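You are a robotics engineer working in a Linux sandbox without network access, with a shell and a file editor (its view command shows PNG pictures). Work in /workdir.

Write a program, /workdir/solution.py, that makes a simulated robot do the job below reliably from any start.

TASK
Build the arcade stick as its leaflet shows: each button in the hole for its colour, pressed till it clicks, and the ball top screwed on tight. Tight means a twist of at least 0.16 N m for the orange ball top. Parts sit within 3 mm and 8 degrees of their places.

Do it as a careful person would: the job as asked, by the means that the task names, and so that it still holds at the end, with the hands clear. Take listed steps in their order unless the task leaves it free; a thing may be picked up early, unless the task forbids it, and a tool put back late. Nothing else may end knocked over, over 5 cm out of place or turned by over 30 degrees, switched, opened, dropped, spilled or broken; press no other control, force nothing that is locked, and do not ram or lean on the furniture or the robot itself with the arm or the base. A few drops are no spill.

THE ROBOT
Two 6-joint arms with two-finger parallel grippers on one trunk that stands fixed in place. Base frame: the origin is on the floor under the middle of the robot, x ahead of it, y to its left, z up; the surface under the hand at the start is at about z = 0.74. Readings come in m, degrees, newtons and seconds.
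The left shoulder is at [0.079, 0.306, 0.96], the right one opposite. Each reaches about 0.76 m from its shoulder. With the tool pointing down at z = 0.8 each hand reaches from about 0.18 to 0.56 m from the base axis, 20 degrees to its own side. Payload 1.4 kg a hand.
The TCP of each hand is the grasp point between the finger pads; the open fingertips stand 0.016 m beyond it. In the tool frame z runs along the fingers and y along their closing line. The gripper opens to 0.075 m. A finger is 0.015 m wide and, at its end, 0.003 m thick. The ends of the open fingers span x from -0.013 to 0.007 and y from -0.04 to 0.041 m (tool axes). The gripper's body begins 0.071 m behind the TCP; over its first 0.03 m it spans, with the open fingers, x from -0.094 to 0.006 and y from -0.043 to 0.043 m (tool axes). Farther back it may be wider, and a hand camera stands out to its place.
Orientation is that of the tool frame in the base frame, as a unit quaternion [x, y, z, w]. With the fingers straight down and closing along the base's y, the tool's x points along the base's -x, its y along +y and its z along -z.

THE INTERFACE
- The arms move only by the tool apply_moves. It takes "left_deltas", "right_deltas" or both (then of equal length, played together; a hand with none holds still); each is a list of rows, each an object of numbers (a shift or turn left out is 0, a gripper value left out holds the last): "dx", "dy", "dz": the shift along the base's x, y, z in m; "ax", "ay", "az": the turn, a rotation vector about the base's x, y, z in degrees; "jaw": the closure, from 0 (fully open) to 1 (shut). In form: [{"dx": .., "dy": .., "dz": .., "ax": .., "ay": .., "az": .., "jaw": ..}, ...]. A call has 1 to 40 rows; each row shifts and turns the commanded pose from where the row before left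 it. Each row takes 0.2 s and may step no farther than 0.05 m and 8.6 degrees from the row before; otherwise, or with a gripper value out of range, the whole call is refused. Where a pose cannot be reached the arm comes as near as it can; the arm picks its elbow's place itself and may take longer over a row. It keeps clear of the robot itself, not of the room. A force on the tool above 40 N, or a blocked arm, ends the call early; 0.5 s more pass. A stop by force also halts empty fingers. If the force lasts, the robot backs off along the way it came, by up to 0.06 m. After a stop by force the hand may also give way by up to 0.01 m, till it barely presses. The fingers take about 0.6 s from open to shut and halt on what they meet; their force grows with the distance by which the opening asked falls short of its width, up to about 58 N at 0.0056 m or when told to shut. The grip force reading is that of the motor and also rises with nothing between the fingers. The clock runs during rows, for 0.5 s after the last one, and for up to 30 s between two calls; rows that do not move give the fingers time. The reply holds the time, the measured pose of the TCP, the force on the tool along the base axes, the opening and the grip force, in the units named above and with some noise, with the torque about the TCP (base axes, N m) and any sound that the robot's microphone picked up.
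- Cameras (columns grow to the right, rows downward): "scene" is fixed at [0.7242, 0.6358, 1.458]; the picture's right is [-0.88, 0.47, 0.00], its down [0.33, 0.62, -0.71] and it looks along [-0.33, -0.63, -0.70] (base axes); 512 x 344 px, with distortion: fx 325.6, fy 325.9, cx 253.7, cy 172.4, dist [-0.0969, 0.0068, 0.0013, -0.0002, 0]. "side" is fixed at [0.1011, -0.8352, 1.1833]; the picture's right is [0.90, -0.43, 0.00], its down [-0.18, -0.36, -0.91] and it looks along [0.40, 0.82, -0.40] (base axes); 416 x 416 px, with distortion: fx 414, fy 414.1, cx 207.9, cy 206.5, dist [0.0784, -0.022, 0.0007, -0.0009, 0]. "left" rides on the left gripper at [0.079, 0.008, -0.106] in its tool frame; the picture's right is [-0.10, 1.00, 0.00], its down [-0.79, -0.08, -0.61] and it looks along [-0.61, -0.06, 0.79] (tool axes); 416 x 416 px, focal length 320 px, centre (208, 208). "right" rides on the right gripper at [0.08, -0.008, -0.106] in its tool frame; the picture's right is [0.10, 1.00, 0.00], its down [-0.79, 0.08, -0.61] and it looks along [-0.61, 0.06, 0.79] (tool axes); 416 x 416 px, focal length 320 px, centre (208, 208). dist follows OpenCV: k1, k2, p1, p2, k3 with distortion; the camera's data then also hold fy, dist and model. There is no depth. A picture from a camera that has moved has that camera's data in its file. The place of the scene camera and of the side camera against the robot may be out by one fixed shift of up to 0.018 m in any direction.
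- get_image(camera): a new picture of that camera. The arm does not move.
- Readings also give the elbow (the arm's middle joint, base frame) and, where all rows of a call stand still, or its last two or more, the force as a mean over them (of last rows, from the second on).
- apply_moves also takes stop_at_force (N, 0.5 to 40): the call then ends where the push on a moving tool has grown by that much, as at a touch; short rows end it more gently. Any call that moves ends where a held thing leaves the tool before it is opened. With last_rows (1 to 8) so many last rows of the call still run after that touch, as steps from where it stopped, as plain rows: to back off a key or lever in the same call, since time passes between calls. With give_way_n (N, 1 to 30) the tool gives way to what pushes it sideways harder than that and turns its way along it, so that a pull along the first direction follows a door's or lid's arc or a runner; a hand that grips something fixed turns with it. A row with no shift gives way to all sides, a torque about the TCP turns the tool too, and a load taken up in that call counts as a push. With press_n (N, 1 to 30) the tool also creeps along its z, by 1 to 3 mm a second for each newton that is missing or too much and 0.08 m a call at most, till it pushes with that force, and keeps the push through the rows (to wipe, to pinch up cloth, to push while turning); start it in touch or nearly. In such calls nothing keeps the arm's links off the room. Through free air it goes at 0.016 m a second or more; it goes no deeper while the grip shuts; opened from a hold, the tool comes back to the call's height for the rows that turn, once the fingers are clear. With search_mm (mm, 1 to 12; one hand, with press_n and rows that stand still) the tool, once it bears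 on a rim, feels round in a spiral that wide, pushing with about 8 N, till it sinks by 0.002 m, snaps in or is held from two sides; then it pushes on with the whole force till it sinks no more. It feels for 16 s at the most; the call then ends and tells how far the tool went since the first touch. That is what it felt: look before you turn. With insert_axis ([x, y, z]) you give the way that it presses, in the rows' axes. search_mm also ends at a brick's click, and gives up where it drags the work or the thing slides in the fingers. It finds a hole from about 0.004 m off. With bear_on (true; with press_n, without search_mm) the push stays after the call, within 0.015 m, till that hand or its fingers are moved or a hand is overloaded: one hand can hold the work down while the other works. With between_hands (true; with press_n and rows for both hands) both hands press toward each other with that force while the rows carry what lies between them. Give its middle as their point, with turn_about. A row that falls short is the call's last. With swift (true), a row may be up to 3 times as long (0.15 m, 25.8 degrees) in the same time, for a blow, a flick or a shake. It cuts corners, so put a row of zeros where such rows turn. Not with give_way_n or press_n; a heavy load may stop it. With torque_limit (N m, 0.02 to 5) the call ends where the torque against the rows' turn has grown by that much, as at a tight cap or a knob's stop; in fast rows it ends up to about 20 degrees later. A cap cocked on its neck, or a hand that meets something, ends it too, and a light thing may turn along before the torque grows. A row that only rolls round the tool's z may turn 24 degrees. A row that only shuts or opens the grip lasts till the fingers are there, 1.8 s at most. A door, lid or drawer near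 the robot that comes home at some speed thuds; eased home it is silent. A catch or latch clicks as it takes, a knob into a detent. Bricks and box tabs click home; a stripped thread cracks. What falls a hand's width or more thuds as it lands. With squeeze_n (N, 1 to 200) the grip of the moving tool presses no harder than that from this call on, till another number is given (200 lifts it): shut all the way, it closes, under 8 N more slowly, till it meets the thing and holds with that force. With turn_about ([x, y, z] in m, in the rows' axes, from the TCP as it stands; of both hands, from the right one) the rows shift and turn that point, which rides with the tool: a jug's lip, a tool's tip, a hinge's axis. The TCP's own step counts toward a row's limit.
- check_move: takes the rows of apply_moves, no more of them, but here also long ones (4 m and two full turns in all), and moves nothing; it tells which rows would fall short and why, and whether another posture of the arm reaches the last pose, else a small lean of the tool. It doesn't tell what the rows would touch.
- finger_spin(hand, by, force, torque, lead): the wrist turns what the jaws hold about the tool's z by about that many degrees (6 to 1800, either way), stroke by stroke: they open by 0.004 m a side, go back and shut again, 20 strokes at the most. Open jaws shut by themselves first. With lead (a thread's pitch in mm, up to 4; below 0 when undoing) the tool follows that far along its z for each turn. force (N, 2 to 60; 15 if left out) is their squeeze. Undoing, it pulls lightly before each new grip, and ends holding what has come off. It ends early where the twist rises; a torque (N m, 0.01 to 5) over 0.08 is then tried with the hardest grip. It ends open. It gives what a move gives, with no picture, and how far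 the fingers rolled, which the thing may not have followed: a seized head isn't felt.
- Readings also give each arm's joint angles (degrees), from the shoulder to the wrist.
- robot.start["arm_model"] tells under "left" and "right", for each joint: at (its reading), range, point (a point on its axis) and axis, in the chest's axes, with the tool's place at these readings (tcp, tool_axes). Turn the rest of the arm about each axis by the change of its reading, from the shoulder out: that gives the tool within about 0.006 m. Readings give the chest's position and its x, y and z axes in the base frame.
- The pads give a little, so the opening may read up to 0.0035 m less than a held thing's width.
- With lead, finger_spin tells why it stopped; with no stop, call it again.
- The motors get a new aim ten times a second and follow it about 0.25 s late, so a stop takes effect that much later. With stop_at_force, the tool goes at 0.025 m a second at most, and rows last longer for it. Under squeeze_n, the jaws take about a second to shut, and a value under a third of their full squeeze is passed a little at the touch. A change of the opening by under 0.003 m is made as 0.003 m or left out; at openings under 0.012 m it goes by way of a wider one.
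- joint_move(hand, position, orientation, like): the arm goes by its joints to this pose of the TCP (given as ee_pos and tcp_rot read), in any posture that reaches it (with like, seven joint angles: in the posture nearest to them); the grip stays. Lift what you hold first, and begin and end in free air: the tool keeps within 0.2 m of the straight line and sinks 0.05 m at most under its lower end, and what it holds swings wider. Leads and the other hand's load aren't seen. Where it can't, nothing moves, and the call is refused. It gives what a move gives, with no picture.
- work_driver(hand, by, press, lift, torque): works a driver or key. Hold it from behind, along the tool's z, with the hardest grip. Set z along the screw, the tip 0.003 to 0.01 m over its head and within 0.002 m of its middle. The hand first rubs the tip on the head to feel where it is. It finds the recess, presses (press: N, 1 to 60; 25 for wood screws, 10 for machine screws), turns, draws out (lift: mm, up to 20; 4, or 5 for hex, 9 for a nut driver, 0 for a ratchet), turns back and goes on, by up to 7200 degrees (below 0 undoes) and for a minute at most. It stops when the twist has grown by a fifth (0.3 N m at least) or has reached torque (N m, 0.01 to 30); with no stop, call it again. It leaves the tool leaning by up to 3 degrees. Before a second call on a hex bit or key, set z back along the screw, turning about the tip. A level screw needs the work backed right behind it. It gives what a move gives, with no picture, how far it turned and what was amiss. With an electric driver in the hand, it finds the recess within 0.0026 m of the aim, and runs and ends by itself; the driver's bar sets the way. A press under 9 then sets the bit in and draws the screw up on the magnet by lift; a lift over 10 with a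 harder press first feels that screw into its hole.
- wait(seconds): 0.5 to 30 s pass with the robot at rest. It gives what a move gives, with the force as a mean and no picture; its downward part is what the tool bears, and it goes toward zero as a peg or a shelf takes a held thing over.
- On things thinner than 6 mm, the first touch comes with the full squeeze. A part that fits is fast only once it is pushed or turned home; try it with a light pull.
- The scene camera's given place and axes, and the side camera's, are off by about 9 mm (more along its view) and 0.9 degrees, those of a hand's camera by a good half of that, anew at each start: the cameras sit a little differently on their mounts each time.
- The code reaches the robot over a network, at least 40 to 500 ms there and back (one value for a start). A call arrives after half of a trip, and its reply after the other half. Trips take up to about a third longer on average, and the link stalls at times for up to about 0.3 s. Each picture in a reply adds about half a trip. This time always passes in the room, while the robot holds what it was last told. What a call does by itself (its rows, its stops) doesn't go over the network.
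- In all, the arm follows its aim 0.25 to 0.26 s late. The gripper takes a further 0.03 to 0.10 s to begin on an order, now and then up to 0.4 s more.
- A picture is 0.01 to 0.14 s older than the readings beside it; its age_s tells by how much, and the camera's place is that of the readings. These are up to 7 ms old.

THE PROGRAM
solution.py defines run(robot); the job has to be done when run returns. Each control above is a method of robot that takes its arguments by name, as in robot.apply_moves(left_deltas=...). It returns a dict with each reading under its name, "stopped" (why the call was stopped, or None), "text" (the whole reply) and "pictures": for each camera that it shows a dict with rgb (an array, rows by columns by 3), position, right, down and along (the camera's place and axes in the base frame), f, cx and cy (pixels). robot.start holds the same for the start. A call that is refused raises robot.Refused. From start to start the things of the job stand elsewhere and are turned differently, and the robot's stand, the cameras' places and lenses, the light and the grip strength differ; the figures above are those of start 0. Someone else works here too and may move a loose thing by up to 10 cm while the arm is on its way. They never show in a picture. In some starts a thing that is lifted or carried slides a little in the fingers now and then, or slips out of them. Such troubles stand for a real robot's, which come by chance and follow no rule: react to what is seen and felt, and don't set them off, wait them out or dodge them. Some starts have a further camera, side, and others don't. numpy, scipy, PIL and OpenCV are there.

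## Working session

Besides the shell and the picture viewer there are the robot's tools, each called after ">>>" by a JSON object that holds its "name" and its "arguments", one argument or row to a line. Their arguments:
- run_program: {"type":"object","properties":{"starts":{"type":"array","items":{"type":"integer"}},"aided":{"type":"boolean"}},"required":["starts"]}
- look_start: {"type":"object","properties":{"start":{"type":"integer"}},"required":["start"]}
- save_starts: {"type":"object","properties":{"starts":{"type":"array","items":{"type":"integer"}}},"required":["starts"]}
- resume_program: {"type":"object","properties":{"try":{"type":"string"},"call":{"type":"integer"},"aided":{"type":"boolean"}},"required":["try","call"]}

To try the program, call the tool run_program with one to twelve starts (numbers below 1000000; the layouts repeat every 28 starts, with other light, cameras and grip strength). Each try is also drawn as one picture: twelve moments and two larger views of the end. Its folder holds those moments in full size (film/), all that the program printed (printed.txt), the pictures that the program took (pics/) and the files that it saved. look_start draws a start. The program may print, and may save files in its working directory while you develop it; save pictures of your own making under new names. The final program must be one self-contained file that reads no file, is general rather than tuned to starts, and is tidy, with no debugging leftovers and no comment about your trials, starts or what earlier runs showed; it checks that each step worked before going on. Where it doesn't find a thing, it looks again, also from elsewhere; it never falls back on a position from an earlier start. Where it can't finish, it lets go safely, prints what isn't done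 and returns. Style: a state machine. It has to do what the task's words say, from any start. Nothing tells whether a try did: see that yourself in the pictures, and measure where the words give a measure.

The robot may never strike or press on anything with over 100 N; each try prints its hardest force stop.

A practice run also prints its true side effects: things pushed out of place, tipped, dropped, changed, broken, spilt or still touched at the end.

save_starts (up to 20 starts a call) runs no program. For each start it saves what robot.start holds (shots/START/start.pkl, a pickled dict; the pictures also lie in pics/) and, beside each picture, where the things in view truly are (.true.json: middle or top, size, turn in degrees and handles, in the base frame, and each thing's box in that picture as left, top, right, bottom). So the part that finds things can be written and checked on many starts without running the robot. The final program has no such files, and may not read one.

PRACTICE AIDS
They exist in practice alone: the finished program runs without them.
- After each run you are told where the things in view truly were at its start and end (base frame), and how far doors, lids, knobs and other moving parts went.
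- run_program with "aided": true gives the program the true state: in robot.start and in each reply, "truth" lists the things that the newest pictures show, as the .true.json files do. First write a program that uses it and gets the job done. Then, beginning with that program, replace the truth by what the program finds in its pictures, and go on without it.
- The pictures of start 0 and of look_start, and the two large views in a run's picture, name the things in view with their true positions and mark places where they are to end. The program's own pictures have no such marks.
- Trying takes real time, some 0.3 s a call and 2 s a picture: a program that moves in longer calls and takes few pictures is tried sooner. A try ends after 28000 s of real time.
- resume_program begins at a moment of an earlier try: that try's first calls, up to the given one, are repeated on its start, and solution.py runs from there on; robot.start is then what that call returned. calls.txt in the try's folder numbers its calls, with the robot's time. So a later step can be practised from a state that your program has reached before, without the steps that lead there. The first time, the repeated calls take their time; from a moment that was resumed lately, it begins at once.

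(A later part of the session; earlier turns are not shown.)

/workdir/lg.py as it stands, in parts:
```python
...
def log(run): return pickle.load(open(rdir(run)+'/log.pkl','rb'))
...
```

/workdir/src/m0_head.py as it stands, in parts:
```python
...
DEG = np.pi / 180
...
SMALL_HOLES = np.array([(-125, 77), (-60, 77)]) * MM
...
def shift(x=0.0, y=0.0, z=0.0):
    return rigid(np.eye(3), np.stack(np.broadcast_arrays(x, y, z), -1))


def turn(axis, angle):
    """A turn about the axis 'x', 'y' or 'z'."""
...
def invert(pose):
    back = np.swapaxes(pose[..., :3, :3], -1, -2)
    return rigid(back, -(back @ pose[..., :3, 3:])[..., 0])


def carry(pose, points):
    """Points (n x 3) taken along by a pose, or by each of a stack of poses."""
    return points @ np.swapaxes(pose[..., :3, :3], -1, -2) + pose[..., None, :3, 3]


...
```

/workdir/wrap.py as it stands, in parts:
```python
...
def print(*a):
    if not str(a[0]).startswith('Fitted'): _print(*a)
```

```bash
cd /workdir && python3 - <<'E'
from lg import *
L=log('060_start276')
c=[t for x in L[150:] for t in x[2].get('truth',[]) if 'case' in t['name']][0]; case=shift(*c['centre'][:2],0.796)@turn('z',c['yaw']*DEG)
for i in range(158,214):
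    n,k,r=L[i]
    T=[t for t in r.get('truth',[]) if 'purple' in t['name']]
    if n=='apply_moves' and T: print(i,len(k['left_deltas']),np.round(r['left_ee_pos'],4),r['left_gripper_width'],r['left_wrist_force'],((carry(invert(case),np.array([T[0]['centre']]))[0]-np.r_[SMALL_HOLES[1],0.0165])*1e3).round(0),T[0]['tilt'])
E
sed -n 149,310p src/m3_plan.py
```

```text
159 1 [ 0.658 -0.02   0.77 ] 0.0401 [2.8, -1.1, -0.8] [-52. 104. -57.] 0
160 1 [ 0.658 -0.021  0.769] 0.0259 [0.4, 0.4, 0.0] [-51. 104. -56.] 1
161 6 [ 0.639 -0.009  0.809] 0.0259 [2.5, -1.1, -0.4] [-63.  85. -16.] 1
162 11 [ 0.557 -0.076  0.845] 0.0259 [0.8, -1.1, 0.9] [-3. -2. 19.] 1
163 3 [ 0.558 -0.078  0.844] 0.0259 [-0.4, 0.3, -0.9] [-1. -2. 18.] 1
165 11 [ 0.558 -0.079  0.825] 0.0259 [0.0, 0.3, 1.4] [-2. -0. -0.] 6
166 40 [ 0.556 -0.076  0.826] 0.0259 [-0.5, 0.4, -0.2] [-4. -3. -0.] 7
167 4 [ 0.557 -0.077  0.825] 0.0259 [0.3, 0.3, 3.6] [-3. -2. -0.] 7
168 40 [ 0.556 -0.077  0.826] 0.0259 [0.8, 0.9, 2.9] [-3. -4. -0.] 7
169 4 [ 0.556 -0.077  0.825] 0.0259 [-2.5, 1.1, 6.1] [-3. -3. -0.] 7
170 10 [ 0.557 -0.076  0.845] 0.0259 [-1.5, 0.9, -1.7] [-3. -3. 19.] 8
171 3 [ 0.557 -0.078  0.842] 0.0259 [1.1, -0.9, -0.4] [-3. -2. 15.] 7
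173 10 [ 0.558 -0.08   0.825] 0.0259 [-1.1, 1.0, 1.0] [-1. -1. -0.] 7
174 40 [ 0.556 -0.077  0.826] 0.0259 [0.7, -0.1, 0.9] [-3. -4. -0.] 8
175 4 [ 0.555 -0.078  0.825] 0.0259 [-2.3, 1.9, 4.0] [-3. -4. -0.] 8
176 40 [ 0.555 -0.077  0.825] 0.0259 [0.8, 0.0, 2.5] [-3. -4. -0.] 8
177 3 [ 0.555 -0.077  0.825] 0.0259 [-2.0, 1.7, 4.7] [-3. -3. -0.] 8
178 11 [ 0.556 -0.077  0.846] 0.0259 [0.5, -0.6, -0.8] [-3. -4. 18.] 8
179 3 [ 0.557 -0.079  0.843] 0.0259 [1.4, -0.4, -0.7] [-2. -2. 16.] 7
181 11 [ 0.557 -0.079  0.826] 0.0259 [0.2, -0.1, 0.3] [-1. -3. -0.] 7
182 40 [ 0.555 -0.077  0.826] 0.0259 [0.8, -0.3, 2.3] [-3. -4. -0.] 8
183 4 [ 0.555 -0.078  0.825] 0.0259 [-0.4, 0.5, 4.6] [-3. -4. -0.] 8
184 40 [ 0.555 -0.077  0.825] 0.0259 [-0.3, 0.6, 2.8] [-3. -4. -0.] 8
185 4 [ 0.555 -0.078  0.825] 0.0259 [-2.3, 1.6, 5.1] [-3. -4. -0.] 8
186 12 [ 0.555 -0.076  0.844] 0.0259 [-0.8, 0.8, -0.2] [-4. -5. 16.] 9
187 6 [ 0.555 -0.073  0.895] 0.0259 [2.0, -1.6, -0.1] [-5. -6. 68.] 10
188 5 [ 0.556 -0.079  0.854] 0.0259 [-2.4, 2.3, -0.2] [-3. -3. 28.] 7
189 7 [ 0.557 -0.079  0.839] 0.0259 [0.9, 0.6, 0.2] [-2. -3. 13.] 8
191 9 [ 0.559 -0.082  0.825] 0.0259 [-3.1, 2.7, 2.2] [ 0. -2. -1.] 8
192 40 [ 0.556 -0.08   0.826] 0.0259 [0.3, 0.3, 0.3] [-1. -3. -0.] 9
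193 4 [ 0.556 -0.08   0.825] 0.0259 [-1.3, 1.1, 4.7] [-1. -3. -0.] 8
194 40 [ 0.556 -0.08   0.826] 0.0259 [0.3, -0.4, 2.7] [-1. -3. -0.] 9
195 4 [ 0.556 -0.08   0.825] 0.0259 [-1.3, 0.9, 4.1] [-1. -3. -0.] 9
196 10 [ 0.555 -0.079  0.844] 0.0259 [2.3, 0.2, 0.1] [-2. -5. 16.] 9
197 2 [ 0.558 -0.081  0.844] 0.0259 [0.5, -0.5, 1.1] [ 0. -3. 17.] 8
199 11 [ 0.558 -0.081  0.826] 0.0259 [0.9, -0.9, 1.2] [ 0. -3. -0.] 8
200 40 [ 0.555 -0.079  0.826] 0.0259 [-1.0, 1.0, 1.7] [-2. -5. -0.] 9
201 4 [ 0.555 -0.08   0.825] 0.0257 [-3.5, 1.6, 3.2] [-2. -4. -0.] 8
202 40 [ 0.555 -0.08   0.825] 0.0257 [-1.7, 0.6, 2.0] [-2. -5. -0.] 9
203 4 [ 0.555 -0.079  0.825] 0.0257 [-1.6, 0.7, 5.5] [-2. -5. -0.] 9
204 11 [ 0.556 -0.079  0.847] 0.0257 [-0.4, 0.3, -0.7] [-2. -4. 21.] 9
205 4 [ 0.556 -0.079  0.841] 0.0257 [-3.1, 2.2, -0.3] [-1. -4. 15.] 9
207 10 [ 0.558 -0.082  0.826] 0.0257 [1.6, -0.9, 1.5] [ 0. -3. -0.] 8
208 40 [ 0.556 -0.08   0.826] 0.0257 [0.5, -0.5, 2.4] [-1. -4. -0.] 9
209 4 [ 0.556 -0.079  0.825] 0.0257 [-0.3, -0.5, 5.9] [-1. -4. -0.] 8
210 40 [ 0.556 -0.08   0.825] 0.0257 [-0.5, -0.5, 3.3] [-1. -3. -0.] 9
211 4 [ 0.556 -0.08   0.824] 0.0257 [-1.2, 1.3, 4.7] [-1. -3. -0.] 9
212 12 [ 0.556 -0.079  0.846] 0.0257 [-2.7, 2.6, -0.5] [-2. -5. 19.] 9
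213 5 [ 0.557 -0.077  0.889] 0.0257 [2.4, -1.7, 0.6] [-2. -4. 61.] 9
# ---------------------------------------------------------------------------------------------
# Choosing how to move a part

HOVER = 50 * MM
TRANSFER_COST = 5.0
HEADING_STEP = 4 * DEG


def on_table(pose):
    return pose[..., 2, 3] < TABLE + CASE_HEIGHT - 12 * MM


def on_rails(washer):
    return abs(washer[2, 3] - TABLE - RAILS_HEIGHT) < 6 * MM and tilt_of(washer) < 5 * DEG


def way_up(tool):
    """The direction in which the hand comes to a part and leaves: over the case, straight up."""
    return unit(UP - tool[..., :3, 2] * on_table(tool)[..., None])


def posture_costs(arm, tools, opening, solids, care=0.0):
    """What speaks against each of a stack of tool poses; care is the extra weight of their lean."""
    costs = np.full(len(tools), np.inf)
    index = np.flatnonzero(tilt_of(tools) > np.pi - 64 * DEG)
    if len(index):
        index = index[arm.slack(arm.joints_for(tools[index])) > DEG]
    if not len(index):
        return costs
    rises = way_up(tools[index]) * np.array([0, 0.4, 1])[:, None, None] * HOVER
    q = arm.joints_for(rigid(np.eye(3), rises) @ tools[index])
    slack = arm.slack(q).min(0)
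    room = clearance(arm, q.reshape(-1, 6), hand_balls(arm, opening), solids, 12 * MM)
    room = room.reshape(3, -1).min(0)
    lean = np.pi - tilt_of(tools[index])
    costs[index] = (9 * np.maximum(1 - slack / (9 * DEG), 0) ** 4 + 8 * (1 - room / (12 * MM)) ** 2
                    + (lean / (40 * DEG)) ** 2 + care * (lean / (30 * DEG)) ** 2
                    + ((q[0, :, 4] - np.pi / 2) / (45 * DEG)) ** 2 + (q[0, :, 5] / (100 * DEG)) ** 2
                    + np.where((room < -0.5 * MM) | (slack < 0), np.inf, 0))
    for pose in arm.shunned:
        costs += 6 * is_near(pose, tools, 30 * MM, 20 * DEG)
    return costs


def holding_costs(arm, shape, pose, solids, care=0.0):
    """For each grasp, what speaks against holding a part so at this pose, and the tool's pose."""
    racked = shape is WASHER and on_rails(pose)
    if isinstance(shape, Turned) and not racked:
        favoured = UP if np.sin(tilt_of(pose)) > 0.14 else pose[:3, 3] - arm.chain.base
        pose = pose @ turn('z', bearing(favoured @ pose[:3, :3]))
    slants = shape.slants if on_table(pose) else np.zeros(1)
    slanted = shift(*shape.middle) @ turn('x', slants) @ shift(*-shape.middle)
    tools = ((pose @ shape.likes)[:, None] @ slanted).reshape(-1, 1, 4, 4) @ shape.grasps
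    costs = posture_costs(arm, tools.reshape(-1, 4, 4), shape.width + FINGER_ROOM, solids, care)
    costs = costs.reshape(tools.shape[:2])
    costs += np.tile(abs(slants) / (2 * DEG), len(shape.likes))[:, None]
    if racked:         # the pads must not pinch the rails' corners along with the washer
        corner = abs(tools[..., :2, 1] @ pose[:2, :2]) @ RAILS_HALF
        costs += np.maximum(corner - 16 * MM, 0) / (0.2 * MM)
    best = costs.argmin(0), np.arange(len(shape.grasps))
    return costs[best], tools[best]


@cache
def grasp_costs(arm, shape):
    """What speaks against each grasp, wherever the part is."""
    balls = hand_balls(arm, shape.width + FINGER_ROOM)
    room = [solid.distance(carry(shape.grasps, balls[:, :3])) - balls[:, 3]
            for solid in shape.solids(np.eye(4))]
    return np.where(np.min(room, (0, 2)) > 0, shape.grasp_costs, np.inf)


@dataclass
class Transfer:
    """One arm takes a part with the tool at a pose, and brings it to a spot or else to its seat."""
    cost: float
    arm: Arm
    take: np.ndarray
    spot: np.ndarray


def plan_transfer(arms, step, pose, seat, find_spots, solids, direct=True):
    """The first transfer on the cheapest way from where a part is to its seat.

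    The way may lead over spots: poses at which the part is set down and taken anew. Unless
    direct is true, it has to lead over one at which the part stands upright.
    """
    shape = step.shape

    def options(pose, care=0.0):
        costs, tools = zip(*(holding_costs(arm, shape, pose, solids, care) for arm in arms))
        return np.concatenate(costs), np.concatenate(tools)

    taking, takes = options(pose)
    grasping = np.concatenate([grasp_costs(arm, shape) for arm in arms])
    seating = options(seat, step.care)[0] + grasping
    onward, goals = seating + (0 if direct else np.inf), np.full(len(seating), -1)
    least_by_spot = taking.min() + seating.min() + TRANSFER_COST + 1
    spots = find_spots() if (taking + onward).min() > least_by_spot else []
    if spots:
        resting = np.array([options(spot)[0] for spot in spots])
        trusted = np.array([[direct or tilt_of(spot) < DEG] for spot in spots])
        for _ in range(3):
            remaining = (resting + np.where(trusted, np.minimum(seating, onward), onward)).min(1)
            by_spot = resting + grasping + TRANSFER_COST + remaining[:, None]
            better = by_spot.min(0) < onward
            onward[better], goals[better] = by_spot.min(0)[better], by_spot.argmin(0)[better]
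    k = (taking + onward).argmin()
    return Transfer(taking[k] + onward[k], arms[k // len(shape.grasps)], takes[k],
                    spots[goals[k]] if goals[k] >= 0 else None)


def plan_delivery(arm, part, goals, solids, care=0.0):
    """The best pose of the tool at which the part that it holds is at one of the goals; or None."""
    likes = part.shape.likes
    if isinstance(part.shape, Turned):
        likes = (likes[:, None] @ turn('z', np.arange(5) * 3 * DEG)).reshape(-1, 4, 4)
    tools = (np.reshape(goals, (-1, 1, 4, 4)) @ likes @ invert(part.guess.pose)).reshape(-1, 4, 4)
    costs = posture_costs(arm, tools, part.shape.width + FINGER_ROOM, solids, care)
    return tools[costs.argmin()] if np.isfinite(costs).any() else None


def tools_about(arm, point, beyond, pitches):
    """Tool poses (pitches x headings, clockwise) that have a point so far beyond their TCP."""
    headings = bearing(point - arm.chain.base) + np.arange(27, -28, -1) * HEADING_STEP
    return tool_pose(point, headings, np.array(pitches)[:, None] * DEG) @ shift(z=-beyond)


def plan_touch(arms, point, beyond, opening, solids):
    """The arm and the tool's pose, as upright as may be, with which to get at a point; or None.

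    The first of the arms is preferred.
    """
    plans = []
    for arm in arms:
        tools = tools_about(arm, point, beyond, range(-30, 61, 5))[:, ::3].reshape(-1, 4, 4)
        costs = posture_costs(arm, tools, opening, solids, care=2) + 2 * (arm is not arms[0])
        plans += [(costs.min(), arm, tools[costs.argmin()])] * bool(np.isfinite(costs).any())
    return min(plans, key=lambda plan: plan[0])[1:] if plans else None


def plan_stroke(arms, centre, opening, solids):
    """The arm and the tool's poses for the best clockwise stroke round a ball; or None."""
    plans = []
    for arm in arms:
        for tools in tools_about(arm, centre, 7 * MM, range(-12, 50, 6)):
            costs = posture_costs(arm, tools, opening, solids)
            runs, _ = ndimage.label(costs < 5.5)
            longest = runs == np.bincount(runs, runs > 0).argmax()
            if runs.any() and longest.sum() > 8:
                merit = min(longest.sum(), 40) / (2 + costs[longest].mean())
                plans.append((merit, arm, tools[longest][-40:]))
    return max(plans, key=lambda plan: plan[0])[1:] if plans else None


def dragged(case, way):
    """About where the case ends when it is slid over the table by its shaft."""
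    for _ in range(8):
        lever = case[:3, :2] @ STICK
        spin = np.cross(lever, way / 8) / (0.125 ** 2 + lever @ lever)
        case = displaced(case, np.r_[way / 8 - np.cross(spin, lever), spin])
    return case
```

```bash
cd /workdir && wc -l src/*.py && cat gb.sh && cat src/m6_builder.py
```

```text
   187 src/m0_head.py
   333 src/m1_arm.py
   345 src/m2_see.py
   268 src/m2b_parts.py
    75 src/m2c_search.py
   310 src/m3_plan.py
    95 src/m4_bench.py
   469 src/m4b_find.py
   359 src/m5_hand.py
   385 src/m6_builder.py
  2826 total
cd /workdir; cat src/m*.py wrap.py $1 > solution.py && python3 -c "import solution"


# ---------------------------------------------------------------------------------------------
# The state machine

ROUGH_SPREAD = np.array([20 * MM, 20 * MM, 0, 0, 0, 4 * DEG])    # of a first guess at the case
ROUGH_DOUBT = columns(*ROUGH_SPREAD)
MOST_SETBACKS = 12         # in one step
AWKWARD = 9                # the cost of a hold from which on it may pay to slide the case
MOST_SLIDES = 3            # in one step
MOST_SHIFT, MOST_SWING = 41 * MM, 18 * DEG      # of the case, from where it stood


def levelled(case):
    return shift(*case[:2, 3], TABLE + CASE_HEIGHT) @ turn('z', bearing(case[:3, 0]))


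def most_typical(fits):
    """Of several fits to one part, the one that the others bear out best."""
    axes = np.array([carry(fit.pose, np.outer([0, 30 * MM], UP)).ravel() for fit in fits])
    return fits[(length(axes[:, None] - axes) @ [fit.score ** 2 for fit in fits]).argmin()]


class Builder:
    """Each state is a method that returns the next state."""

    def __init__(self, robot):
        self.link, self.bench = Link(robot), Bench()
        self.hands = [Hand(Arm(self.link, side), self.bench) for side in SIDES]
        self.hand = self.hands[0]          # the one at work
        self.views, self.surveys = [], 0
        self.home = None                   # where the case stood before it was slid
        self.part = self.transfer = self.focus = None
        self.touched = False               # whether the step's part has been brought to its seat
        self.setbacks, self.insertions, self.slides = Counter(), Counter(), Counter()

    def run(self):
        state = self.look_around
        while state:
            state = self.attempt(state)

    def attempt(self, state):
        try:
            return state()
        except (Setback, self.link.robot.Refused, ValueError, cv2.error) as setback:
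            print(f'Setback: {setback}.')
            self.setbacks[self.progress] += 1
            return self.recover if self.setbacks[self.progress] <= MOST_SETBACKS else self.finish

    @property
    def progress(self):
        return len(self.bench.fitted)

    @property
    def step(self):
        return self.bench.steps[0]

    @property
    def arms(self):
        """The arms, the one at work first."""
        return [hand.arm for hand in sorted(self.hands, key=lambda hand: hand is not self.hand)]

    def use(self, arm):
        """Puts an arm to work, with the other out of its way."""
        for hand in self.hands:
            if hand.arm is not arm:
                hand.park()
        self.hand = next(hand for hand in self.hands if hand.arm is arm)
        return self.hand

    def hand_for(self, place):
        """The hand that is to look at a place."""
        return self.use(min(self.arms, key=lambda arm: length((place - arm.chain.base)[:2])
                            + 0.06 * (arm is not self.hand.arm)))

    # -- getting to know the scene

    def look_around(self):
        swing = (0, 12, -10)[self.surveys % 3]
        self.views = [view for arm in self.arms for view in self.use(arm).survey(swing)]
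        self.surveys += 1
        return self.find_case

    def sees_case(self, pose):
        """Looks closely for the case near a pose, and notes it if the printed rings bear it out."""
        self.bench.case, steps = pose, []
        least_matched, least_share = 180 - 4 * self.progress, 0.7 - 0.012 * self.progress
        for view in self.hand_for(pose[:3, 3]).views_of(pose[:3, 3], 0.27, 4):
            fit = fit_case(view, Guess(pose, ROUGH_DOUBT))
            if fit and fit.matched > least_matched and fit.share > least_share:
                moved = length(carry(fit.pose, RING_MIDDLES) - carry(pose, RING_MIDDLES)).max()
                if self.bench.terrain and moved < 2 * MM:
                    return True
                steps.append(step_between(pose, levelled(fit.pose)))
                self.views.append(view)
                if not view.arm.calibrated:
                    break
        if steps:
            self.bench.case = levelled(displaced(pose, np.median(steps, 0)))
        return bool(steps)

    def find_case(self):
        self.hand.park()
        fixed = [View(self.link.call('get_image', camera=name)['pictures'][name])
                 for name in ('scene', 'side') if name in self.link.robot.start['pictures']]
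        if self.bench.case is not None and self.sees_case(self.bench.case):
            return self.calibrate
        if any(map(self.sees_case, case_candidates(fixed + self.views)[:5])):
            return self.calibrate
        self.bench.case = None
        raise Setback('the case is not to be seen')

    def calibrate(self):
        """Has each arm look at the case from many postures, and fits its errors to what it sees."""
        for arm in self.arms:
            rough, earlier = self.bench.case, [view for view in self.views if view.arm is arm]
            close = list(self.use(arm).views_of(rough[:3, 3], 0.2, 3 if arm.calibrated else 7))
            self.views += close
            if arm.calibrated:
                continue
            spread = ROUGH_SPREAD * (1e-3 if any(other.calibrated for other in self.arms) else 1)
            arm.sightings, arm.finger_fit = [], fit_fingers(arm, close + earlier[::4])
            for view in close + earlier:
                view.relocate()
                doubt = ROUGH_DOUBT / (1 + len(arm.sightings)) ** 2
                sighting = sight_case(view, Guess(self.bench.case, doubt))
                if sighting:
                    arm.sightings.append(sighting)
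                    self.bench.case = arm.calibrate(rough, spread)
            if not arm.calibrated:
                raise Setback(f'the {arm.side} arm cannot be calibrated')
            arm.gains = white_balance(close, self.bench)
        for view in self.views:
            view.relocate()
        return self.take_stock

    def take_stock(self):
        bench = self.bench
        bench.loose, bench.terrain = [], None
        find_parts(self.views, bench, bench.missing(), habit=0.1)
        bench.terrain = Terrain(self.views, bench)
        if bench.rack is None:
            washers = (part.guess.pose for part in bench.loose if part.shape is WASHER)
            bench.rack = next(washers, None)
        return self.choose

    # -- fetching a part

    def choose(self):
        if not self.bench.steps:
            return self.finish
        seat = self.step.seat(self.bench.case)[:3, 3]
        parts = [part for part in self.bench.loose if part.name == self.step.name]
        if not parts:
            self.focus = seat
            raise Setback(f'the {self.step.name} is not to be seen')
        self.part = min(parts, key=lambda part: length(part.place - seat))
        self.focus = self.part.place
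        return self.plan if self.part.studied else self.study

    def study(self):
        """Looks at the part from several sides, to see just how it lies."""
        part, shape = self.part, self.part.shape
        nearest, yaw = 0.14 + shape.hull()[:, 0].max(), bearing(part.guess.pose[:3, 0])
        count = 4 if shape is BALL else 2
        views = list(self.hand_for(part.place).views_of(part.place, nearest, count))
        fit = examine(views, self.bench, shape, part.place[:2], yaw, 0.04, part)
        if fit is None or fit.score < 0.35:
            self.bench.loose.remove(part)
            raise Setback(f'the {part.name} is not where it was seen')
        foot = -part.guess.pose[:3, 2]
        part.guess, part.studied = fit, True
        if shape is WASHER and on_rails(fit.pose):
            self.bench.rack = fit.pose = along_rails(views, fit.pose)
        if shape is REST and shows_underside(views, fit.pose):
            fit.pose = fit.pose @ shift(z=shape.height) @ turn('x', np.pi)
        if shape is BALL:
            axis = -find_hole(views, self.bench, part.place, foot)
            turned = turn('z', bearing(axis)) @ turn('y', np.arctan2(length(axis[:2]), axis[2]))
            fit.pose = shape.resting(shift(*part.place) @ turned @ shift(*-shape.middle),
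                                     ground(self.bench, part.place[:2]))
        return self.plan

    def plan(self):
        bench, step, part = self.bench, self.step, self.part
        if self.slides[self.progress] < MOST_SLIDES and self.awkward_steps():
            self.slides[self.progress] += 1
            return self.make_room
        tilt = tilt_of(part.guess.pose)
        self.transfer = plan_transfer(
            self.arms, step, part.guess.pose, step.seat(bench.case, step.release),
            lambda: spots_for(bench, part, lying=tilt > 45 * DEG), bench.solids(part),
            direct=part.shape is not BALL or tilt < DEG)
        if self.transfer.cost == np.inf:
            bench.loose.remove(part)
            raise Setback(f'the {part.name} is out of reach')
        return self.pick

    def awkwardness(self, step, bench):
        """The cost of the harder end of a step: taking its part, or holding it at its seat."""
        part = self.part if step is self.step else next(
            (part for part in bench.loose if part.name == step.name), None)
        poses = [step.seat(bench.case, step.release)] + ([part.guess.pose] if part else [])
        return max(min((holding_costs(arm, step.shape, pose, bench.solids(part))[0]
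                        + grasp_costs(arm, step.shape)).min() for arm in self.arms)
                   for pose in poses)

    def awkward_steps(self):
        """The steps for which the case had better stand elsewhere. It is best slid by its bare
        shaft, and never by the ball, so the steps after the cover are thought of in time."""
        steps = {COVER: self.bench.steps, REST: []}.get(self.step.shape, [self.step])
        return [step for step in steps if self.awkwardness(step, self.bench) > AWKWARD]

    def make_room(self):
        """Slides the case a little, if that brings a part or its seat within reach."""
        bench, steps = self.bench, self.awkward_steps()
        self.home = bench.case if self.home is None else self.home

        def cost(way):
            moved = bench.with_case(dragged(bench.case, way))
            step = step_between(self.home, moved.case)
            gap = min(moved.case_solid().distance(carry(part.guess.pose, part.shape.hull())).min()
                      for part in bench.loose)
            too_far = length(step[:3]) > MOST_SHIFT or length(step[3:]) > MOST_SWING
            if way.any() and (too_far or gap < 6 * MM):
                return np.inf
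            return (sum(min(self.awkwardness(step, moved), 30) for step in steps)
                    + length(way) / (20 * MM) + (2 + 6 * max(1 - gap / (20 * MM), 0)) * way.any())

        ways = np.vstack([np.zeros(3)] + [circle(far * MM, 0, 18) for far in (8, 18, 28, 38)])
        way = min(ways, key=cost)
        covered = self.step.shape in (WASHER, BALL)
        height, beyond = (38 * MM, 12 * MM) if covered else (24 * MM, 6 * MM)
        handle = carry(bench.case, np.r_[STICK, height][None])[0]
        touch = plan_touch(self.arms, handle, beyond, SHAFT_OPENING, bench.solids())
        if not way.any() or touch is None:
            self.slides[self.progress] = MOST_SLIDES
            return self.plan
        self.use(touch[0]).drag(touch[1], way)
        bench.case = dragged(bench.case, way)
        return self.plan if self.sees_case(bench.case) else self.look_around

    def pick(self):
        self.use(self.transfer.arm).take(self.part, self.transfer.take)
        return self.bring if self.transfer.spot is None else self.hand_over

    def hand_over(self):
        """Sets the part down where it can be taken in a better way."""
        tool = plan_delivery(self.hand.arm, self.hand.part, self.transfer.spot, self.bench.solids())
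        if tool is None:
            return self.put_aside
        self.hand.set_down(tool)
        return self.choose

    def put_aside(self):
        hand, bench = self.hand, self.bench
        for lying in (False, True):
            spots = spots_for(bench, hand.part, lying)
            tool = plan_delivery(hand.arm, hand.part, spots, bench.solids())
            if tool is not None:
                hand.set_down(tool)
                return self.reassess
        raise Setback(f'there is no place for the {hand.part.name}')

    # -- fitting it

    def bring(self):
        hand, step = self.hand, self.step
        seat = step.seat(self.bench.case, step.release)
        tool = plan_delivery(hand.arm, hand.part, seat, self.bench.solids(), step.care)
        if self.insertions[hand.part] >= 2 and step.shape is BALL:
            hand.try_other_foot()
        if tool is None or self.insertions[hand.part] >= 2:
            return self.put_aside
        self.insertions[hand.part] += 1
        self.focus, self.touched = seat[:3, 3], True
        hand.insert(step, tool)
        return self.inspect

    def seated(self, leeway, evidence=0.0):
        """Whether the views, on top of the evidence given, speak for the part being in its seat.
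        If it is seen askew there, it is noted as loose."""
        step, fits = self.step, []
        for view in itertools.chain([self.hand.look()], self.views_of_seat()):
            lead, askew = fit_at_seat(view, self.bench, step, leeway)
            evidence += lead
            if evidence > (0.25 if step.shape is REST else 0.08):
                break
            fits += filter(None, [askew])
        if evidence <= 0 and len(fits) > 1 and step.shape is not BALL:
            studied = step.shape is not REST
            self.bench.loose.append(Part(step.name, step.shape, most_typical(fits), studied))
        return evidence > 0

    def views_of_seat(self):
        place = self.step.seat(self.bench.case)[:3, 3]
        nearest, count = (0.22, 4) if self.step.shape is REST else (0.17, 3)
        yield from self.hand_for(place).views_of(place, nearest, count)

    def inspect(self):
        if not self.seated(self.step.leeway):
            raise Setback(f'the {self.step.name} is not in its seat')
        return self.secure

    def secure(self):
        ways = {BIG_BUTTON: self.press, SMALL_BUTTON: self.press, BALL: self.screw}
        return ways.get(self.step.shape, self.tick_off)

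    def press(self):
        step = self.step
        cap = step.seat(self.bench.case)[:3, 3] + (step.shape.height + MM) * UP
        touch = plan_touch(self.arms, cap, FINGERTIP, 0, self.bench.solids())
        if touch is None or not self.use(touch[0]).press(touch[1]):
            raise Setback(f'the {step.name} has not clicked')
        return self.tick_off

    def screw(self):
        step = self.step
        centre = step.seat(self.bench.case, (step.home + step.release) / 2)[:3, 3] + BALL.middle
        plan = plan_stroke(self.arms, centre, BALL_OPENING, self.bench.solids())
        if plan is None:
            raise Setback('no arm can turn the ball top')
        self.use(plan[0]).screw(plan[1])
        if not self.seated(0):
            raise Setback('the ball top is not down on the shaft')
        return self.tick_off

    def tick_off(self):
        print(f'Fitted: {self.step.name}.')
        self.bench.fitted.append(self.step)
        self.touched = False
        for hand in self.hands:
            hand.target, hand.arm.shunned = None, []
        return self.choose

    # -- when something has gone wrong

    def recover(self):
        """Gets the hand clear, and sees to it that the next try is made in another posture."""
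        hand = self.hand
        if hand.part and hand.has_lost():
            self.focus = hand.arm.pose[:3, 3]
        elif hand.target is not None:
            hand.arm.shunned.append(hand.target)
        hand.target = None
        hand.get_clear()
        return self.bring if hand.part else self.reassess

    def reassess(self):
        bench = self.bench
        if bench.terrain is None or bench.case is None or not self.sees_case(bench.case):
            return self.look_around
        return self.search

    def search(self):
        """Looks for a missing part: in its seat, round the place of the trouble, all over. Every
        third time it looks all over in any case, lest it keep taking something else for it."""
        bench, step = self.bench, self.step
        if step.name not in bench.missing():
            return self.choose
        if self.touched and self.seated(step.leeway, -0.1):
            return self.secure
        if self.setbacks[self.progress] % 3 == 0:
            return self.look_around
        if step.name in bench.missing():
            focus = np.r_[self.focus[:2], ground(bench, self.focus[:2])]
            views = list(self.hand_for(focus).views_of(focus, 0.28, 4))
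            find_parts(views, bench, bench.missing(), habit=0.04)
        return self.look_around if step.name in bench.missing() else self.choose

    def finish(self):
        """Sets down what is held, gets the hands out of the way and tells what is not done."""
        for action in (self.put_aside, self.put_aside, self.hand.lay_down):
            self.attempt(self.hand.get_clear)
            if self.hand.part is None:
                break
            self.attempt(action)
        for hand in self.hands:
            self.attempt(hand.park)
        left = ', '.join(step.name for step in self.bench.steps)
        print(f'Not done: {left}.' if left else 'The arcade stick is built.')


def run(robot):
    Builder(robot).run()
```

```bash
cd /workdir && cat src/m3_plan.py src/m4_bench.py
```

```text
# ---------------------------------------------------------------------------------------------
# Keeping clear of things

def finger_surface():
    """Points on a finger (mm), each with the room that it needs."""
    points = []
    for z in (16, 10, 3, -5, -14, -24, -36, -48, -60):
        far = np.interp(z, (-60, -20, 10, 16), (-92, -43, -11, -7))
        thick = np.interp(z, (-50, -28, -16, 8, 16), (23, 14.5, 8.6, 3.8, 3))
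        far_thick = np.interp(z, (-50, -24, 16), (23, 8, 3))
        room = np.interp(z, (-60, -48, 3), (7, 5, 0))
        for t in np.linspace(0, 1, int((6.5 - far) / (7 + room * 2)) + 2):
            x = 6.5 + t * (far - 6.5)
            points.append((x, thick + t * (far_thick - thick), z, room))
            if t in (0, 1):
                points.append((x, 0, z, room))
    return np.array(points)


FINGER_SURFACE = finger_surface()
FINGER_ROOM = 12 * MM      # by which the fingers open wider than a part
BODY_BALLS = np.array([(x, y, -94, 33) for x in (-72, -44, -16) for y in (-28, 28)]
                      + [(-44, 0, -135, 55)] + [(x, 0, -125, 12) for x in (22, 44, 66)]) * MM
HOUSING = shift(0, 4 * MM, -23 * MM)      # the camera's body is behind its lens


def hand_balls(arm, opening):
    """Balls (x, y, z, radius) in the tool's frame that cover the hand and its camera."""
    fingers = [np.c_[points, FINGER_SURFACE[:, 3] * MM]
               for points in finger_points(FINGER_SURFACE[:, :3], opening)]
    lens, housing = arm.given_mount[:3, 3], (arm.given_mount @ HOUSING)[:3, 3]
    return np.vstack(fingers + [BODY_BALLS, np.r_[lens, 6 * MM], np.r_[housing, 16 * MM]])


def link_balls(arm, q):
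    """Balls along the forearm and the wrist, for a stack of joint readings."""
    elbow, forearm, wrist = np.moveaxis(arm.chain.joint_places(q), -2, 0)
    places = np.stack([elbow + t * (forearm - elbow) for t in np.linspace(0, 1, 5)] + [wrist], -2)
    return places, np.full(6, 55 * MM)


def clearance(arm, q, balls, solids, limit=20 * MM):
    """For each of a stack of joint readings, the least room between arm and things, up to limit."""
    if len(q) > 400:
        return np.concatenate([clearance(arm, batch, balls, solids, limit)
                               for batch in np.array_split(q, len(q) // 400 + 1)])
    links, link_radii = link_balls(arm, q)
    points = np.concatenate([carry(arm.true_pose(q), balls[:, :3]), links], 1).reshape(-1, 3)
    radii = np.tile(np.r_[balls[:, 3], link_radii], len(q))
    room = np.minimum(points[:, 2] - radii - TABLE, limit)
    middles, spans = points.T.astype(np.float32, 'C'), np.float32(radii + limit)
    low, high = middles - spans, middles + spans
    lowest, highest = low.min(1, initial=np.inf), high.max(1, initial=-np.inf)
    for solid in solids:
        first, last = np.float32(solid.bounds)
        if (lowest < last).all() and (highest > first).all():
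            near = np.flatnonzero(((low < last[:, None]) & (high > first[:, None])).all(0))
            room[near] = np.minimum(room[near], solid.distance(points[near]) - radii[near])
    return room.reshape(len(q), len(balls) + len(link_radii)).min(1)


def apart(first, last):
    """How far the hand moves, at the most, between joint readings."""
    return abs(last - first) @ [0.6, 0.6, 0.4, 0.25, 0.2, 0.12]


def between(first, last, spacing):
    """Joint readings from first (left out) to last, no farther apart than spacing."""
    return np.linspace(first, last, int(apart(first, last) / spacing) + 2)[1:]


def detours(arm, q):
    """Joint readings by which a path may leave q: lifted, high up, then ever farther at random."""
    pose = arm.true_pose(q)
    outward = unit((pose[:3, 3] - arm.chain.base) * [1, 1, 0])
    lifts = np.array([(40, 0), (40, 40), (80, 20), (80, 80), (0, 60), (130, 130)]) * MM
    high = tool_pose(arm.chain.base + 0.3 * outward + UP, bearing(outward), 10 * DEG)
    steps = np.random.default_rng(0).normal(np.r_[0.7 * UP, 0, 0, 0], 1, (50, 6))
    steps *= np.repeat([60 * MM, 15 * DEG], 3) * np.linspace(0.3, 1.5, len(steps))[:, None]
    return arm.joints_for(np.array([*rigid(np.eye(3), lifts @ [UP, -outward]) @ pose, high,
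                                    *displaced(pose, steps)]))


def find_path(arm, start, goal, balls, solids, margin):
    """Joint readings that lead from start to goal, clear of all things by the margin; or None."""
    ends = np.array([start, goal])
    spare = clearance(arm, ends, balls, solids) - 1.5 * MM

    def free(first, last):
        steps = between(first, last, 12 * MM)
        needed = (spare + apart(steps[:, None], ends) / 8).min(1, initial=margin)
        return (clearance(arm, steps, balls, solids) >= needed).all()

    def route_to(q, routes):
        nearest = sorted(routes, key=lambda route: apart(route[-1], q))[:4]
        return next((route for route in nearest if free(route[-1], q)), None)

    def corners():
        trees = [[start]], [[goal]]
        for pair in zip(detours(arm, start), detours(arm, goal)):
            for k, q in enumerate(pair):
                if arm.slack(q) > DEG and (own := route_to(q, trees[k])):
                    trees[k].append(own + [q])
                    if other := route_to(q, trees[1 - k]):
                        return (own + [q] + other[::-1])[::1 - 2 * k]
        return None

    route = [start, goal] if free(start, goal) else corners()
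    if route is None:
        return None
    path = []
    while len(route) > 1:
        skip = next((k for k in range(len(route) - 1, 1, -1) if free(route[0], route[k])), 1)
        path += list(between(route[0], route[skip], 2.5 * margin))
        route = route[skip:]


def vantages(arm, balls, solids, target, nearest, count, seed):
    """Tool poses, unlike each other, from which the camera sees the target from close by."""
    rng, n = np.random.default_rng(seed), 4000
    headings = bearing(target - arm.chain.base) + rng.uniform(-80, 80, n) * DEG
    tools = (tool_pose(np.zeros(3), headings, rng.uniform(-35, 40, n) * DEG)
             @ turn('x', rng.uniform(-15, 15, n) * DEG))
    cameras, distances = tools @ arm.mount(), nearest + rng.uniform(0, 0.6, n) ** 2
    aims = unit(cameras[:, :3, 2] - 0.3 * cameras[:, :3, 1])
    tools[:, :3, 3] = (target + rng.normal(size=(n, 3)) * [1, 1, 0] * distances[:, None] / 10
                       - aims * distances[:, None] - cameras[:, :3, 3])
    q = arm.joints_for(tools)
    good = np.flatnonzero((arm.slack(q) > 4 * DEG) & (aims[:, 2] < -0.4))
    nearest_first, good = good[np.argsort(distances[good])], []
    for batch in filter(len, np.array_split(nearest_first, len(nearest_first) // 400 + 1)):
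        batch = batch[clearance(arm, q[batch], balls, solids, 40 * MM) > 35 * MM]
        rays = target - aims[batch, None] * np.linspace(35 * MM, distances[batch], 10).T[..., None]
        good += list(batch[np.min([solid.distance(rays) for solid in solids], (0, 2)) > 0])
        if len(good) > 120:
            break
    if not good:
        return []
    q = q[good] * [3, 2, 2, 1, 1.5, 0.7]
    chosen = [length(q - q.mean(0)).argmin()]
    while len(chosen) < min(count, len(q)):
        chosen.append(length(q[:, None] - q[chosen]).min(1).argmax())
    return list(tools[good][chosen])


# ---------------------------------------------------------------------------------------------
# Choosing how to move a part

HOVER = 50 * MM
TRANSFER_COST = 5.0
HEADING_STEP = 4 * DEG


def on_table(pose):
    return pose[..., 2, 3] < TABLE + CASE_HEIGHT - 12 * MM


def on_rails(washer):
    return abs(washer[2, 3] - TABLE - RAILS_HEIGHT) < 6 * MM and tilt_of(washer) < 5 * DEG


def way_up(tool):
    """The direction in which the hand comes to a part and leaves: over the case, straight up."""
    return unit(UP - tool[..., :3, 2] * on_table(tool)[..., None])


def posture_costs(arm, tools, opening, solids, care=0.0):
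    """What speaks against each of a stack of tool poses; care is the extra weight of their lean."""
    costs = np.full(len(tools), np.inf)
    index = np.flatnonzero(tilt_of(tools) > np.pi - 64 * DEG)
    if len(index):
        index = index[arm.slack(arm.joints_for(tools[index])) > DEG]
    if not len(index):
        return costs
    rises = way_up(tools[index]) * np.array([0, 0.4, 1])[:, None, None] * HOVER
    q = arm.joints_for(rigid(np.eye(3), rises) @ tools[index])
    slack = arm.slack(q).min(0)
    room = clearance(arm, q.reshape(-1, 6), hand_balls(arm, opening), solids, 12 * MM)
    room = room.reshape(3, -1).min(0)
    lean = np.pi - tilt_of(tools[index])
    costs[index] = (9 * np.maximum(1 - slack / (9 * DEG), 0) ** 4 + 8 * (1 - room / (12 * MM)) ** 2
                    + (lean / (40 * DEG)) ** 2 + care * (lean / (30 * DEG)) ** 2
                    + ((q[0, :, 4] - np.pi / 2) / (45 * DEG)) ** 2 + (q[0, :, 5] / (100 * DEG)) ** 2
                    + np.where((room < -0.5 * MM) | (slack < 0), np.inf, 0))
    for pose in arm.shunned:
        costs += 6 * is_near(pose, tools, 30 * MM, 20 * DEG)
    return costs


def holding_costs(arm, shape, pose, solids, care=0.0):
    """For each grasp, what speaks against holding a part so at this pose, and the tool's pose."""
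    racked = shape is WASHER and on_rails(pose)
    if isinstance(shape, Turned) and not racked:
        favoured = UP if np.sin(tilt_of(pose)) > 0.14 else pose[:3, 3] - arm.chain.base
        pose = pose @ turn('z', bearing(favoured @ pose[:3, :3]))
    slants = shape.slants if on_table(pose) else np.zeros(1)
    slanted = shift(*shape.middle) @ turn('x', slants) @ shift(*-shape.middle)
    tools = ((pose @ shape.likes)[:, None] @ slanted).reshape(-1, 1, 4, 4) @ shape.grasps
    costs = posture_costs(arm, tools.reshape(-1, 4, 4), shape.width + FINGER_ROOM, solids, care)
    costs = costs.reshape(tools.shape[:2])
    costs += np.tile(abs(slants) / (2 * DEG), len(shape.likes))[:, None]
    if racked:         # the pads must not pinch the rails' corners along with the washer
        corner = abs(tools[..., :2, 1] @ pose[:2, :2]) @ RAILS_HALF
        costs += np.maximum(corner - 16 * MM, 0) / (0.2 * MM)
    best = costs.argmin(0), np.arange(len(shape.grasps))
    return costs[best], tools[best]


@cache
def grasp_costs(arm, shape):
    """What speaks against each grasp, wherever the part is."""
    balls = hand_balls(arm, shape.width + FINGER_ROOM)
    room = [solid.distance(carry(shape.grasps, balls[:, :3])) - balls[:, 3]
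            for solid in shape.solids(np.eye(4))]
    return np.where(np.min(room, (0, 2)) > 0, shape.grasp_costs, np.inf)


@dataclass
class Transfer:
    """One arm takes a part with the tool at a pose, and brings it to a spot or else to its seat."""
    cost: float
    arm: Arm
    take: np.ndarray
    spot: np.ndarray


def plan_transfer(arms, step, pose, seat, find_spots, solids, direct=True):
    """The first transfer on the cheapest way from where a part is to its seat.

    The way may lead over spots: poses at which the part is set down and taken anew. Unless
    direct is true, it has to lead over one at which the part stands upright.
    """
    shape = step.shape

    def options(pose, care=0.0):
        costs, tools = zip(*(holding_costs(arm, shape, pose, solids, care) for arm in arms))
        return np.concatenate(costs), np.concatenate(tools)

    taking, takes = options(pose)
    grasping = np.concatenate([grasp_costs(arm, shape) for arm in arms])
    seating = options(seat, step.care)[0] + grasping
    onward, goals = seating + (0 if direct else np.inf), np.full(len(seating), -1)
    least_by_spot = taking.min() + seating.min() + TRANSFER_COST + 1
    spots = find_spots() if (taking + onward).min() > least_by_spot else []
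    if spots:
        resting = np.array([options(spot)[0] for spot in spots])
        trusted = np.array([[direct or tilt_of(spot) < DEG] for spot in spots])
        for _ in range(3):
            remaining = (resting + np.where(trusted, np.minimum(seating, onward), onward)).min(1)
            by_spot = resting + grasping + TRANSFER_COST + remaining[:, None]
            better = by_spot.min(0) < onward
            onward[better], goals[better] = by_spot.min(0)[better], by_spot.argmin(0)[better]
    k = (taking + onward).argmin()
    return Transfer(taking[k] + onward[k], arms[k // len(shape.grasps)], takes[k],
                    spots[goals[k]] if goals[k] >= 0 else None)


def plan_delivery(arm, part, goals, solids, care=0.0):
    """The best pose of the tool at which the part that it holds is at one of the goals; or None."""
    likes = part.shape.likes
    if isinstance(part.shape, Turned):
        likes = (likes[:, None] @ turn('z', np.arange(5) * 3 * DEG)).reshape(-1, 4, 4)
    tools = (np.reshape(goals, (-1, 1, 4, 4)) @ likes @ invert(part.guess.pose)).reshape(-1, 4, 4)
    costs = posture_costs(arm, tools, part.shape.width + FINGER_ROOM, solids, care)
    return tools[costs.argmin()] if np.isfinite(costs).any() else None


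def tools_about(arm, point, beyond, pitches):
    """Tool poses (pitches x headings, clockwise) that have a point so far beyond their TCP."""
    headings = bearing(point - arm.chain.base) + np.arange(27, -28, -1) * HEADING_STEP
    return tool_pose(point, headings, np.array(pitches)[:, None] * DEG) @ shift(z=-beyond)


def plan_touch(arms, point, beyond, opening, solids):
    """The arm and the tool's pose, as upright as may be, with which to get at a point; or None.

    The first of the arms is preferred.
    """
    plans = []
    for arm in arms:
        tools = tools_about(arm, point, beyond, range(-30, 61, 5))[:, ::3].reshape(-1, 4, 4)
        costs = posture_costs(arm, tools, opening, solids, care=2) + 2 * (arm is not arms[0])
        plans += [(costs.min(), arm, tools[costs.argmin()])] * bool(np.isfinite(costs).any())
    return min(plans, key=lambda plan: plan[0])[1:] if plans else None


def plan_stroke(arms, centre, opening, solids):
    """The arm and the tool's poses for the best clockwise stroke round a ball; or None."""
    plans = []
    for arm in arms:
        for tools in tools_about(arm, centre, 7 * MM, range(-12, 50, 6)):
            costs = posture_costs(arm, tools, opening, solids)
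            runs, _ = ndimage.label(costs < 5.5)
            longest = runs == np.bincount(runs, runs > 0).argmax()
            if runs.any() and longest.sum() > 8:
                merit = min(longest.sum(), 40) / (2 + costs[longest].mean())
                plans.append((merit, arm, tools[longest][-40:]))
    return max(plans, key=lambda plan: plan[0])[1:] if plans else None


def dragged(case, way):
    """About where the case ends when it is slid over the table by its shaft."""
    for _ in range(8):
        lever = case[:3, :2] @ STICK
        spin = np.cross(lever, way / 8) / (0.125 ** 2 + lever @ lever)
        case = displaced(case, np.r_[way / 8 - np.cross(spin, lever), spin])
    return case


# ---------------------------------------------------------------------------------------------
# The job, and what is known about the things on the table

@dataclass
class Step:
    """A step of the leaflet. Heights are those of the part's foot above the case's top."""
    name: str
    shape: Shape
    place: np.ndarray
    home: float
    rims: tuple            # the heights at which the part has to slip into or over something
    release: float         # the height at which it is let go
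    care: float            # how much a leaning tool is to be avoided
    leeway: float = 0.0    # how far it stays short of home till it is pressed or screwed

    def seat(self, case, height=None):
        return case @ shift(*self.place, self.home if height is None else height)


def button_step(colour, shape, place):
    return Step(f'{colour} button', shape, place, -21 * MM, (0.0,), -10 * MM, 1.0, MM)


SHAFT_TIP, SHAFT_SHOULDER = 42 * MM, 32 * MM
STEPS = (
    [button_step(*step) for step in zip(('white', 'purple'), [SMALL_BUTTON] * 2, SMALL_HOLES)]
    + [button_step(colour, BIG_BUTTON, place) for colour, place in zip(
        ('red', 'yellow', 'green', 'blue', 'green', 'blue', 'red', 'yellow'), BIG_HOLES)]
    + [Step('shaft cover', COVER, STICK, 0.0, (SHAFT_TIP, SHAFT_SHOULDER), 12 * MM, 4.0),
       Step('dust washer', WASHER, STICK, 0.0, (COVER.height,), 12 * MM, 4.0),
       Step('ball top', BALL, STICK, SHAFT_SHOULDER, (SHAFT_TIP,), 36 * MM, 4.0, 5 * MM),
       Step('palm rest', REST, PEGS.mean(0), 0.0, (6 * MM,), 0.0, 2.0)])
SHAPES = {step.name: step.shape for step in STEPS}


@dataclass(eq=False)
class Part:
    name: str
    shape: Shape
    guess: Guess
    studied: bool = False      # whether it has been looked at from close by where it lies

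    @property
    def place(self):
        return carry(self.guess.pose, self.shape.middle[None])[0]


ARM_BASES = np.array([(0.06, 0.3), (0.06, -0.3)])
PLATFORM = block(np.eye(4), (-0.11, -0.43, 0.80), (0.168, 0.43, 0.877))
ROBOT_BODY = ([PLATFORM, drum(shift(-0.08), 0.05, 0.87, 1.6)]
              + [drum(shift(*base), 0.068, 0.87, 1.0) for base in ARM_BASES])


class Bench:
    """The case, the parts fitted to it, the loose parts and whatever else is in the way."""

    def __init__(self):
        self.case, self.fitted, self.loose = None, [], []
        self.terrain = self.rack = None       # the rack is the washer's pose on its rails

    @property
    def steps(self):
        """The steps that are still to do."""
        return STEPS[len(self.fitted):]

    def missing(self):
        """The names of the parts that are needed and whose places are not known."""
        needed = Counter(step.name for step in self.steps)
        return list((needed - Counter(part.name for part in self.loose)).elements())

    def with_case(self, case):
        other = copy.copy(self)
        other.case = case
        return other

    def on_case(self):
        """Solids of what stands on the case."""
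        solids = [drum(self.case @ shift(*STICK), 4.5 * MM, 0, SHAFT_TIP)]
        solids += [drum(self.case @ shift(*peg), 4 * MM, 0, 8 * MM) for peg in PEGS]
        return solids + [solid for step in self.fitted
                         for solid in step.shape.solids(step.seat(self.case))]

    def case_solid(self):
        return block(self.case, np.r_[-CASE_HALF, -CASE_HEIGHT], np.r_[CASE_HALF, 0])

    def things(self, without=None):
        """Solids of the things of the job."""
        solids = [solid for part in self.loose if part is not without
                  for solid in part.shape.solids(part.guess.pose)]
        return solids if self.case is None else solids + [self.case_solid()] + self.on_case()

    def solids(self, without=None):
        return self.things(without) + ROBOT_BODY + [self.terrain] * (self.terrain is not None)
```

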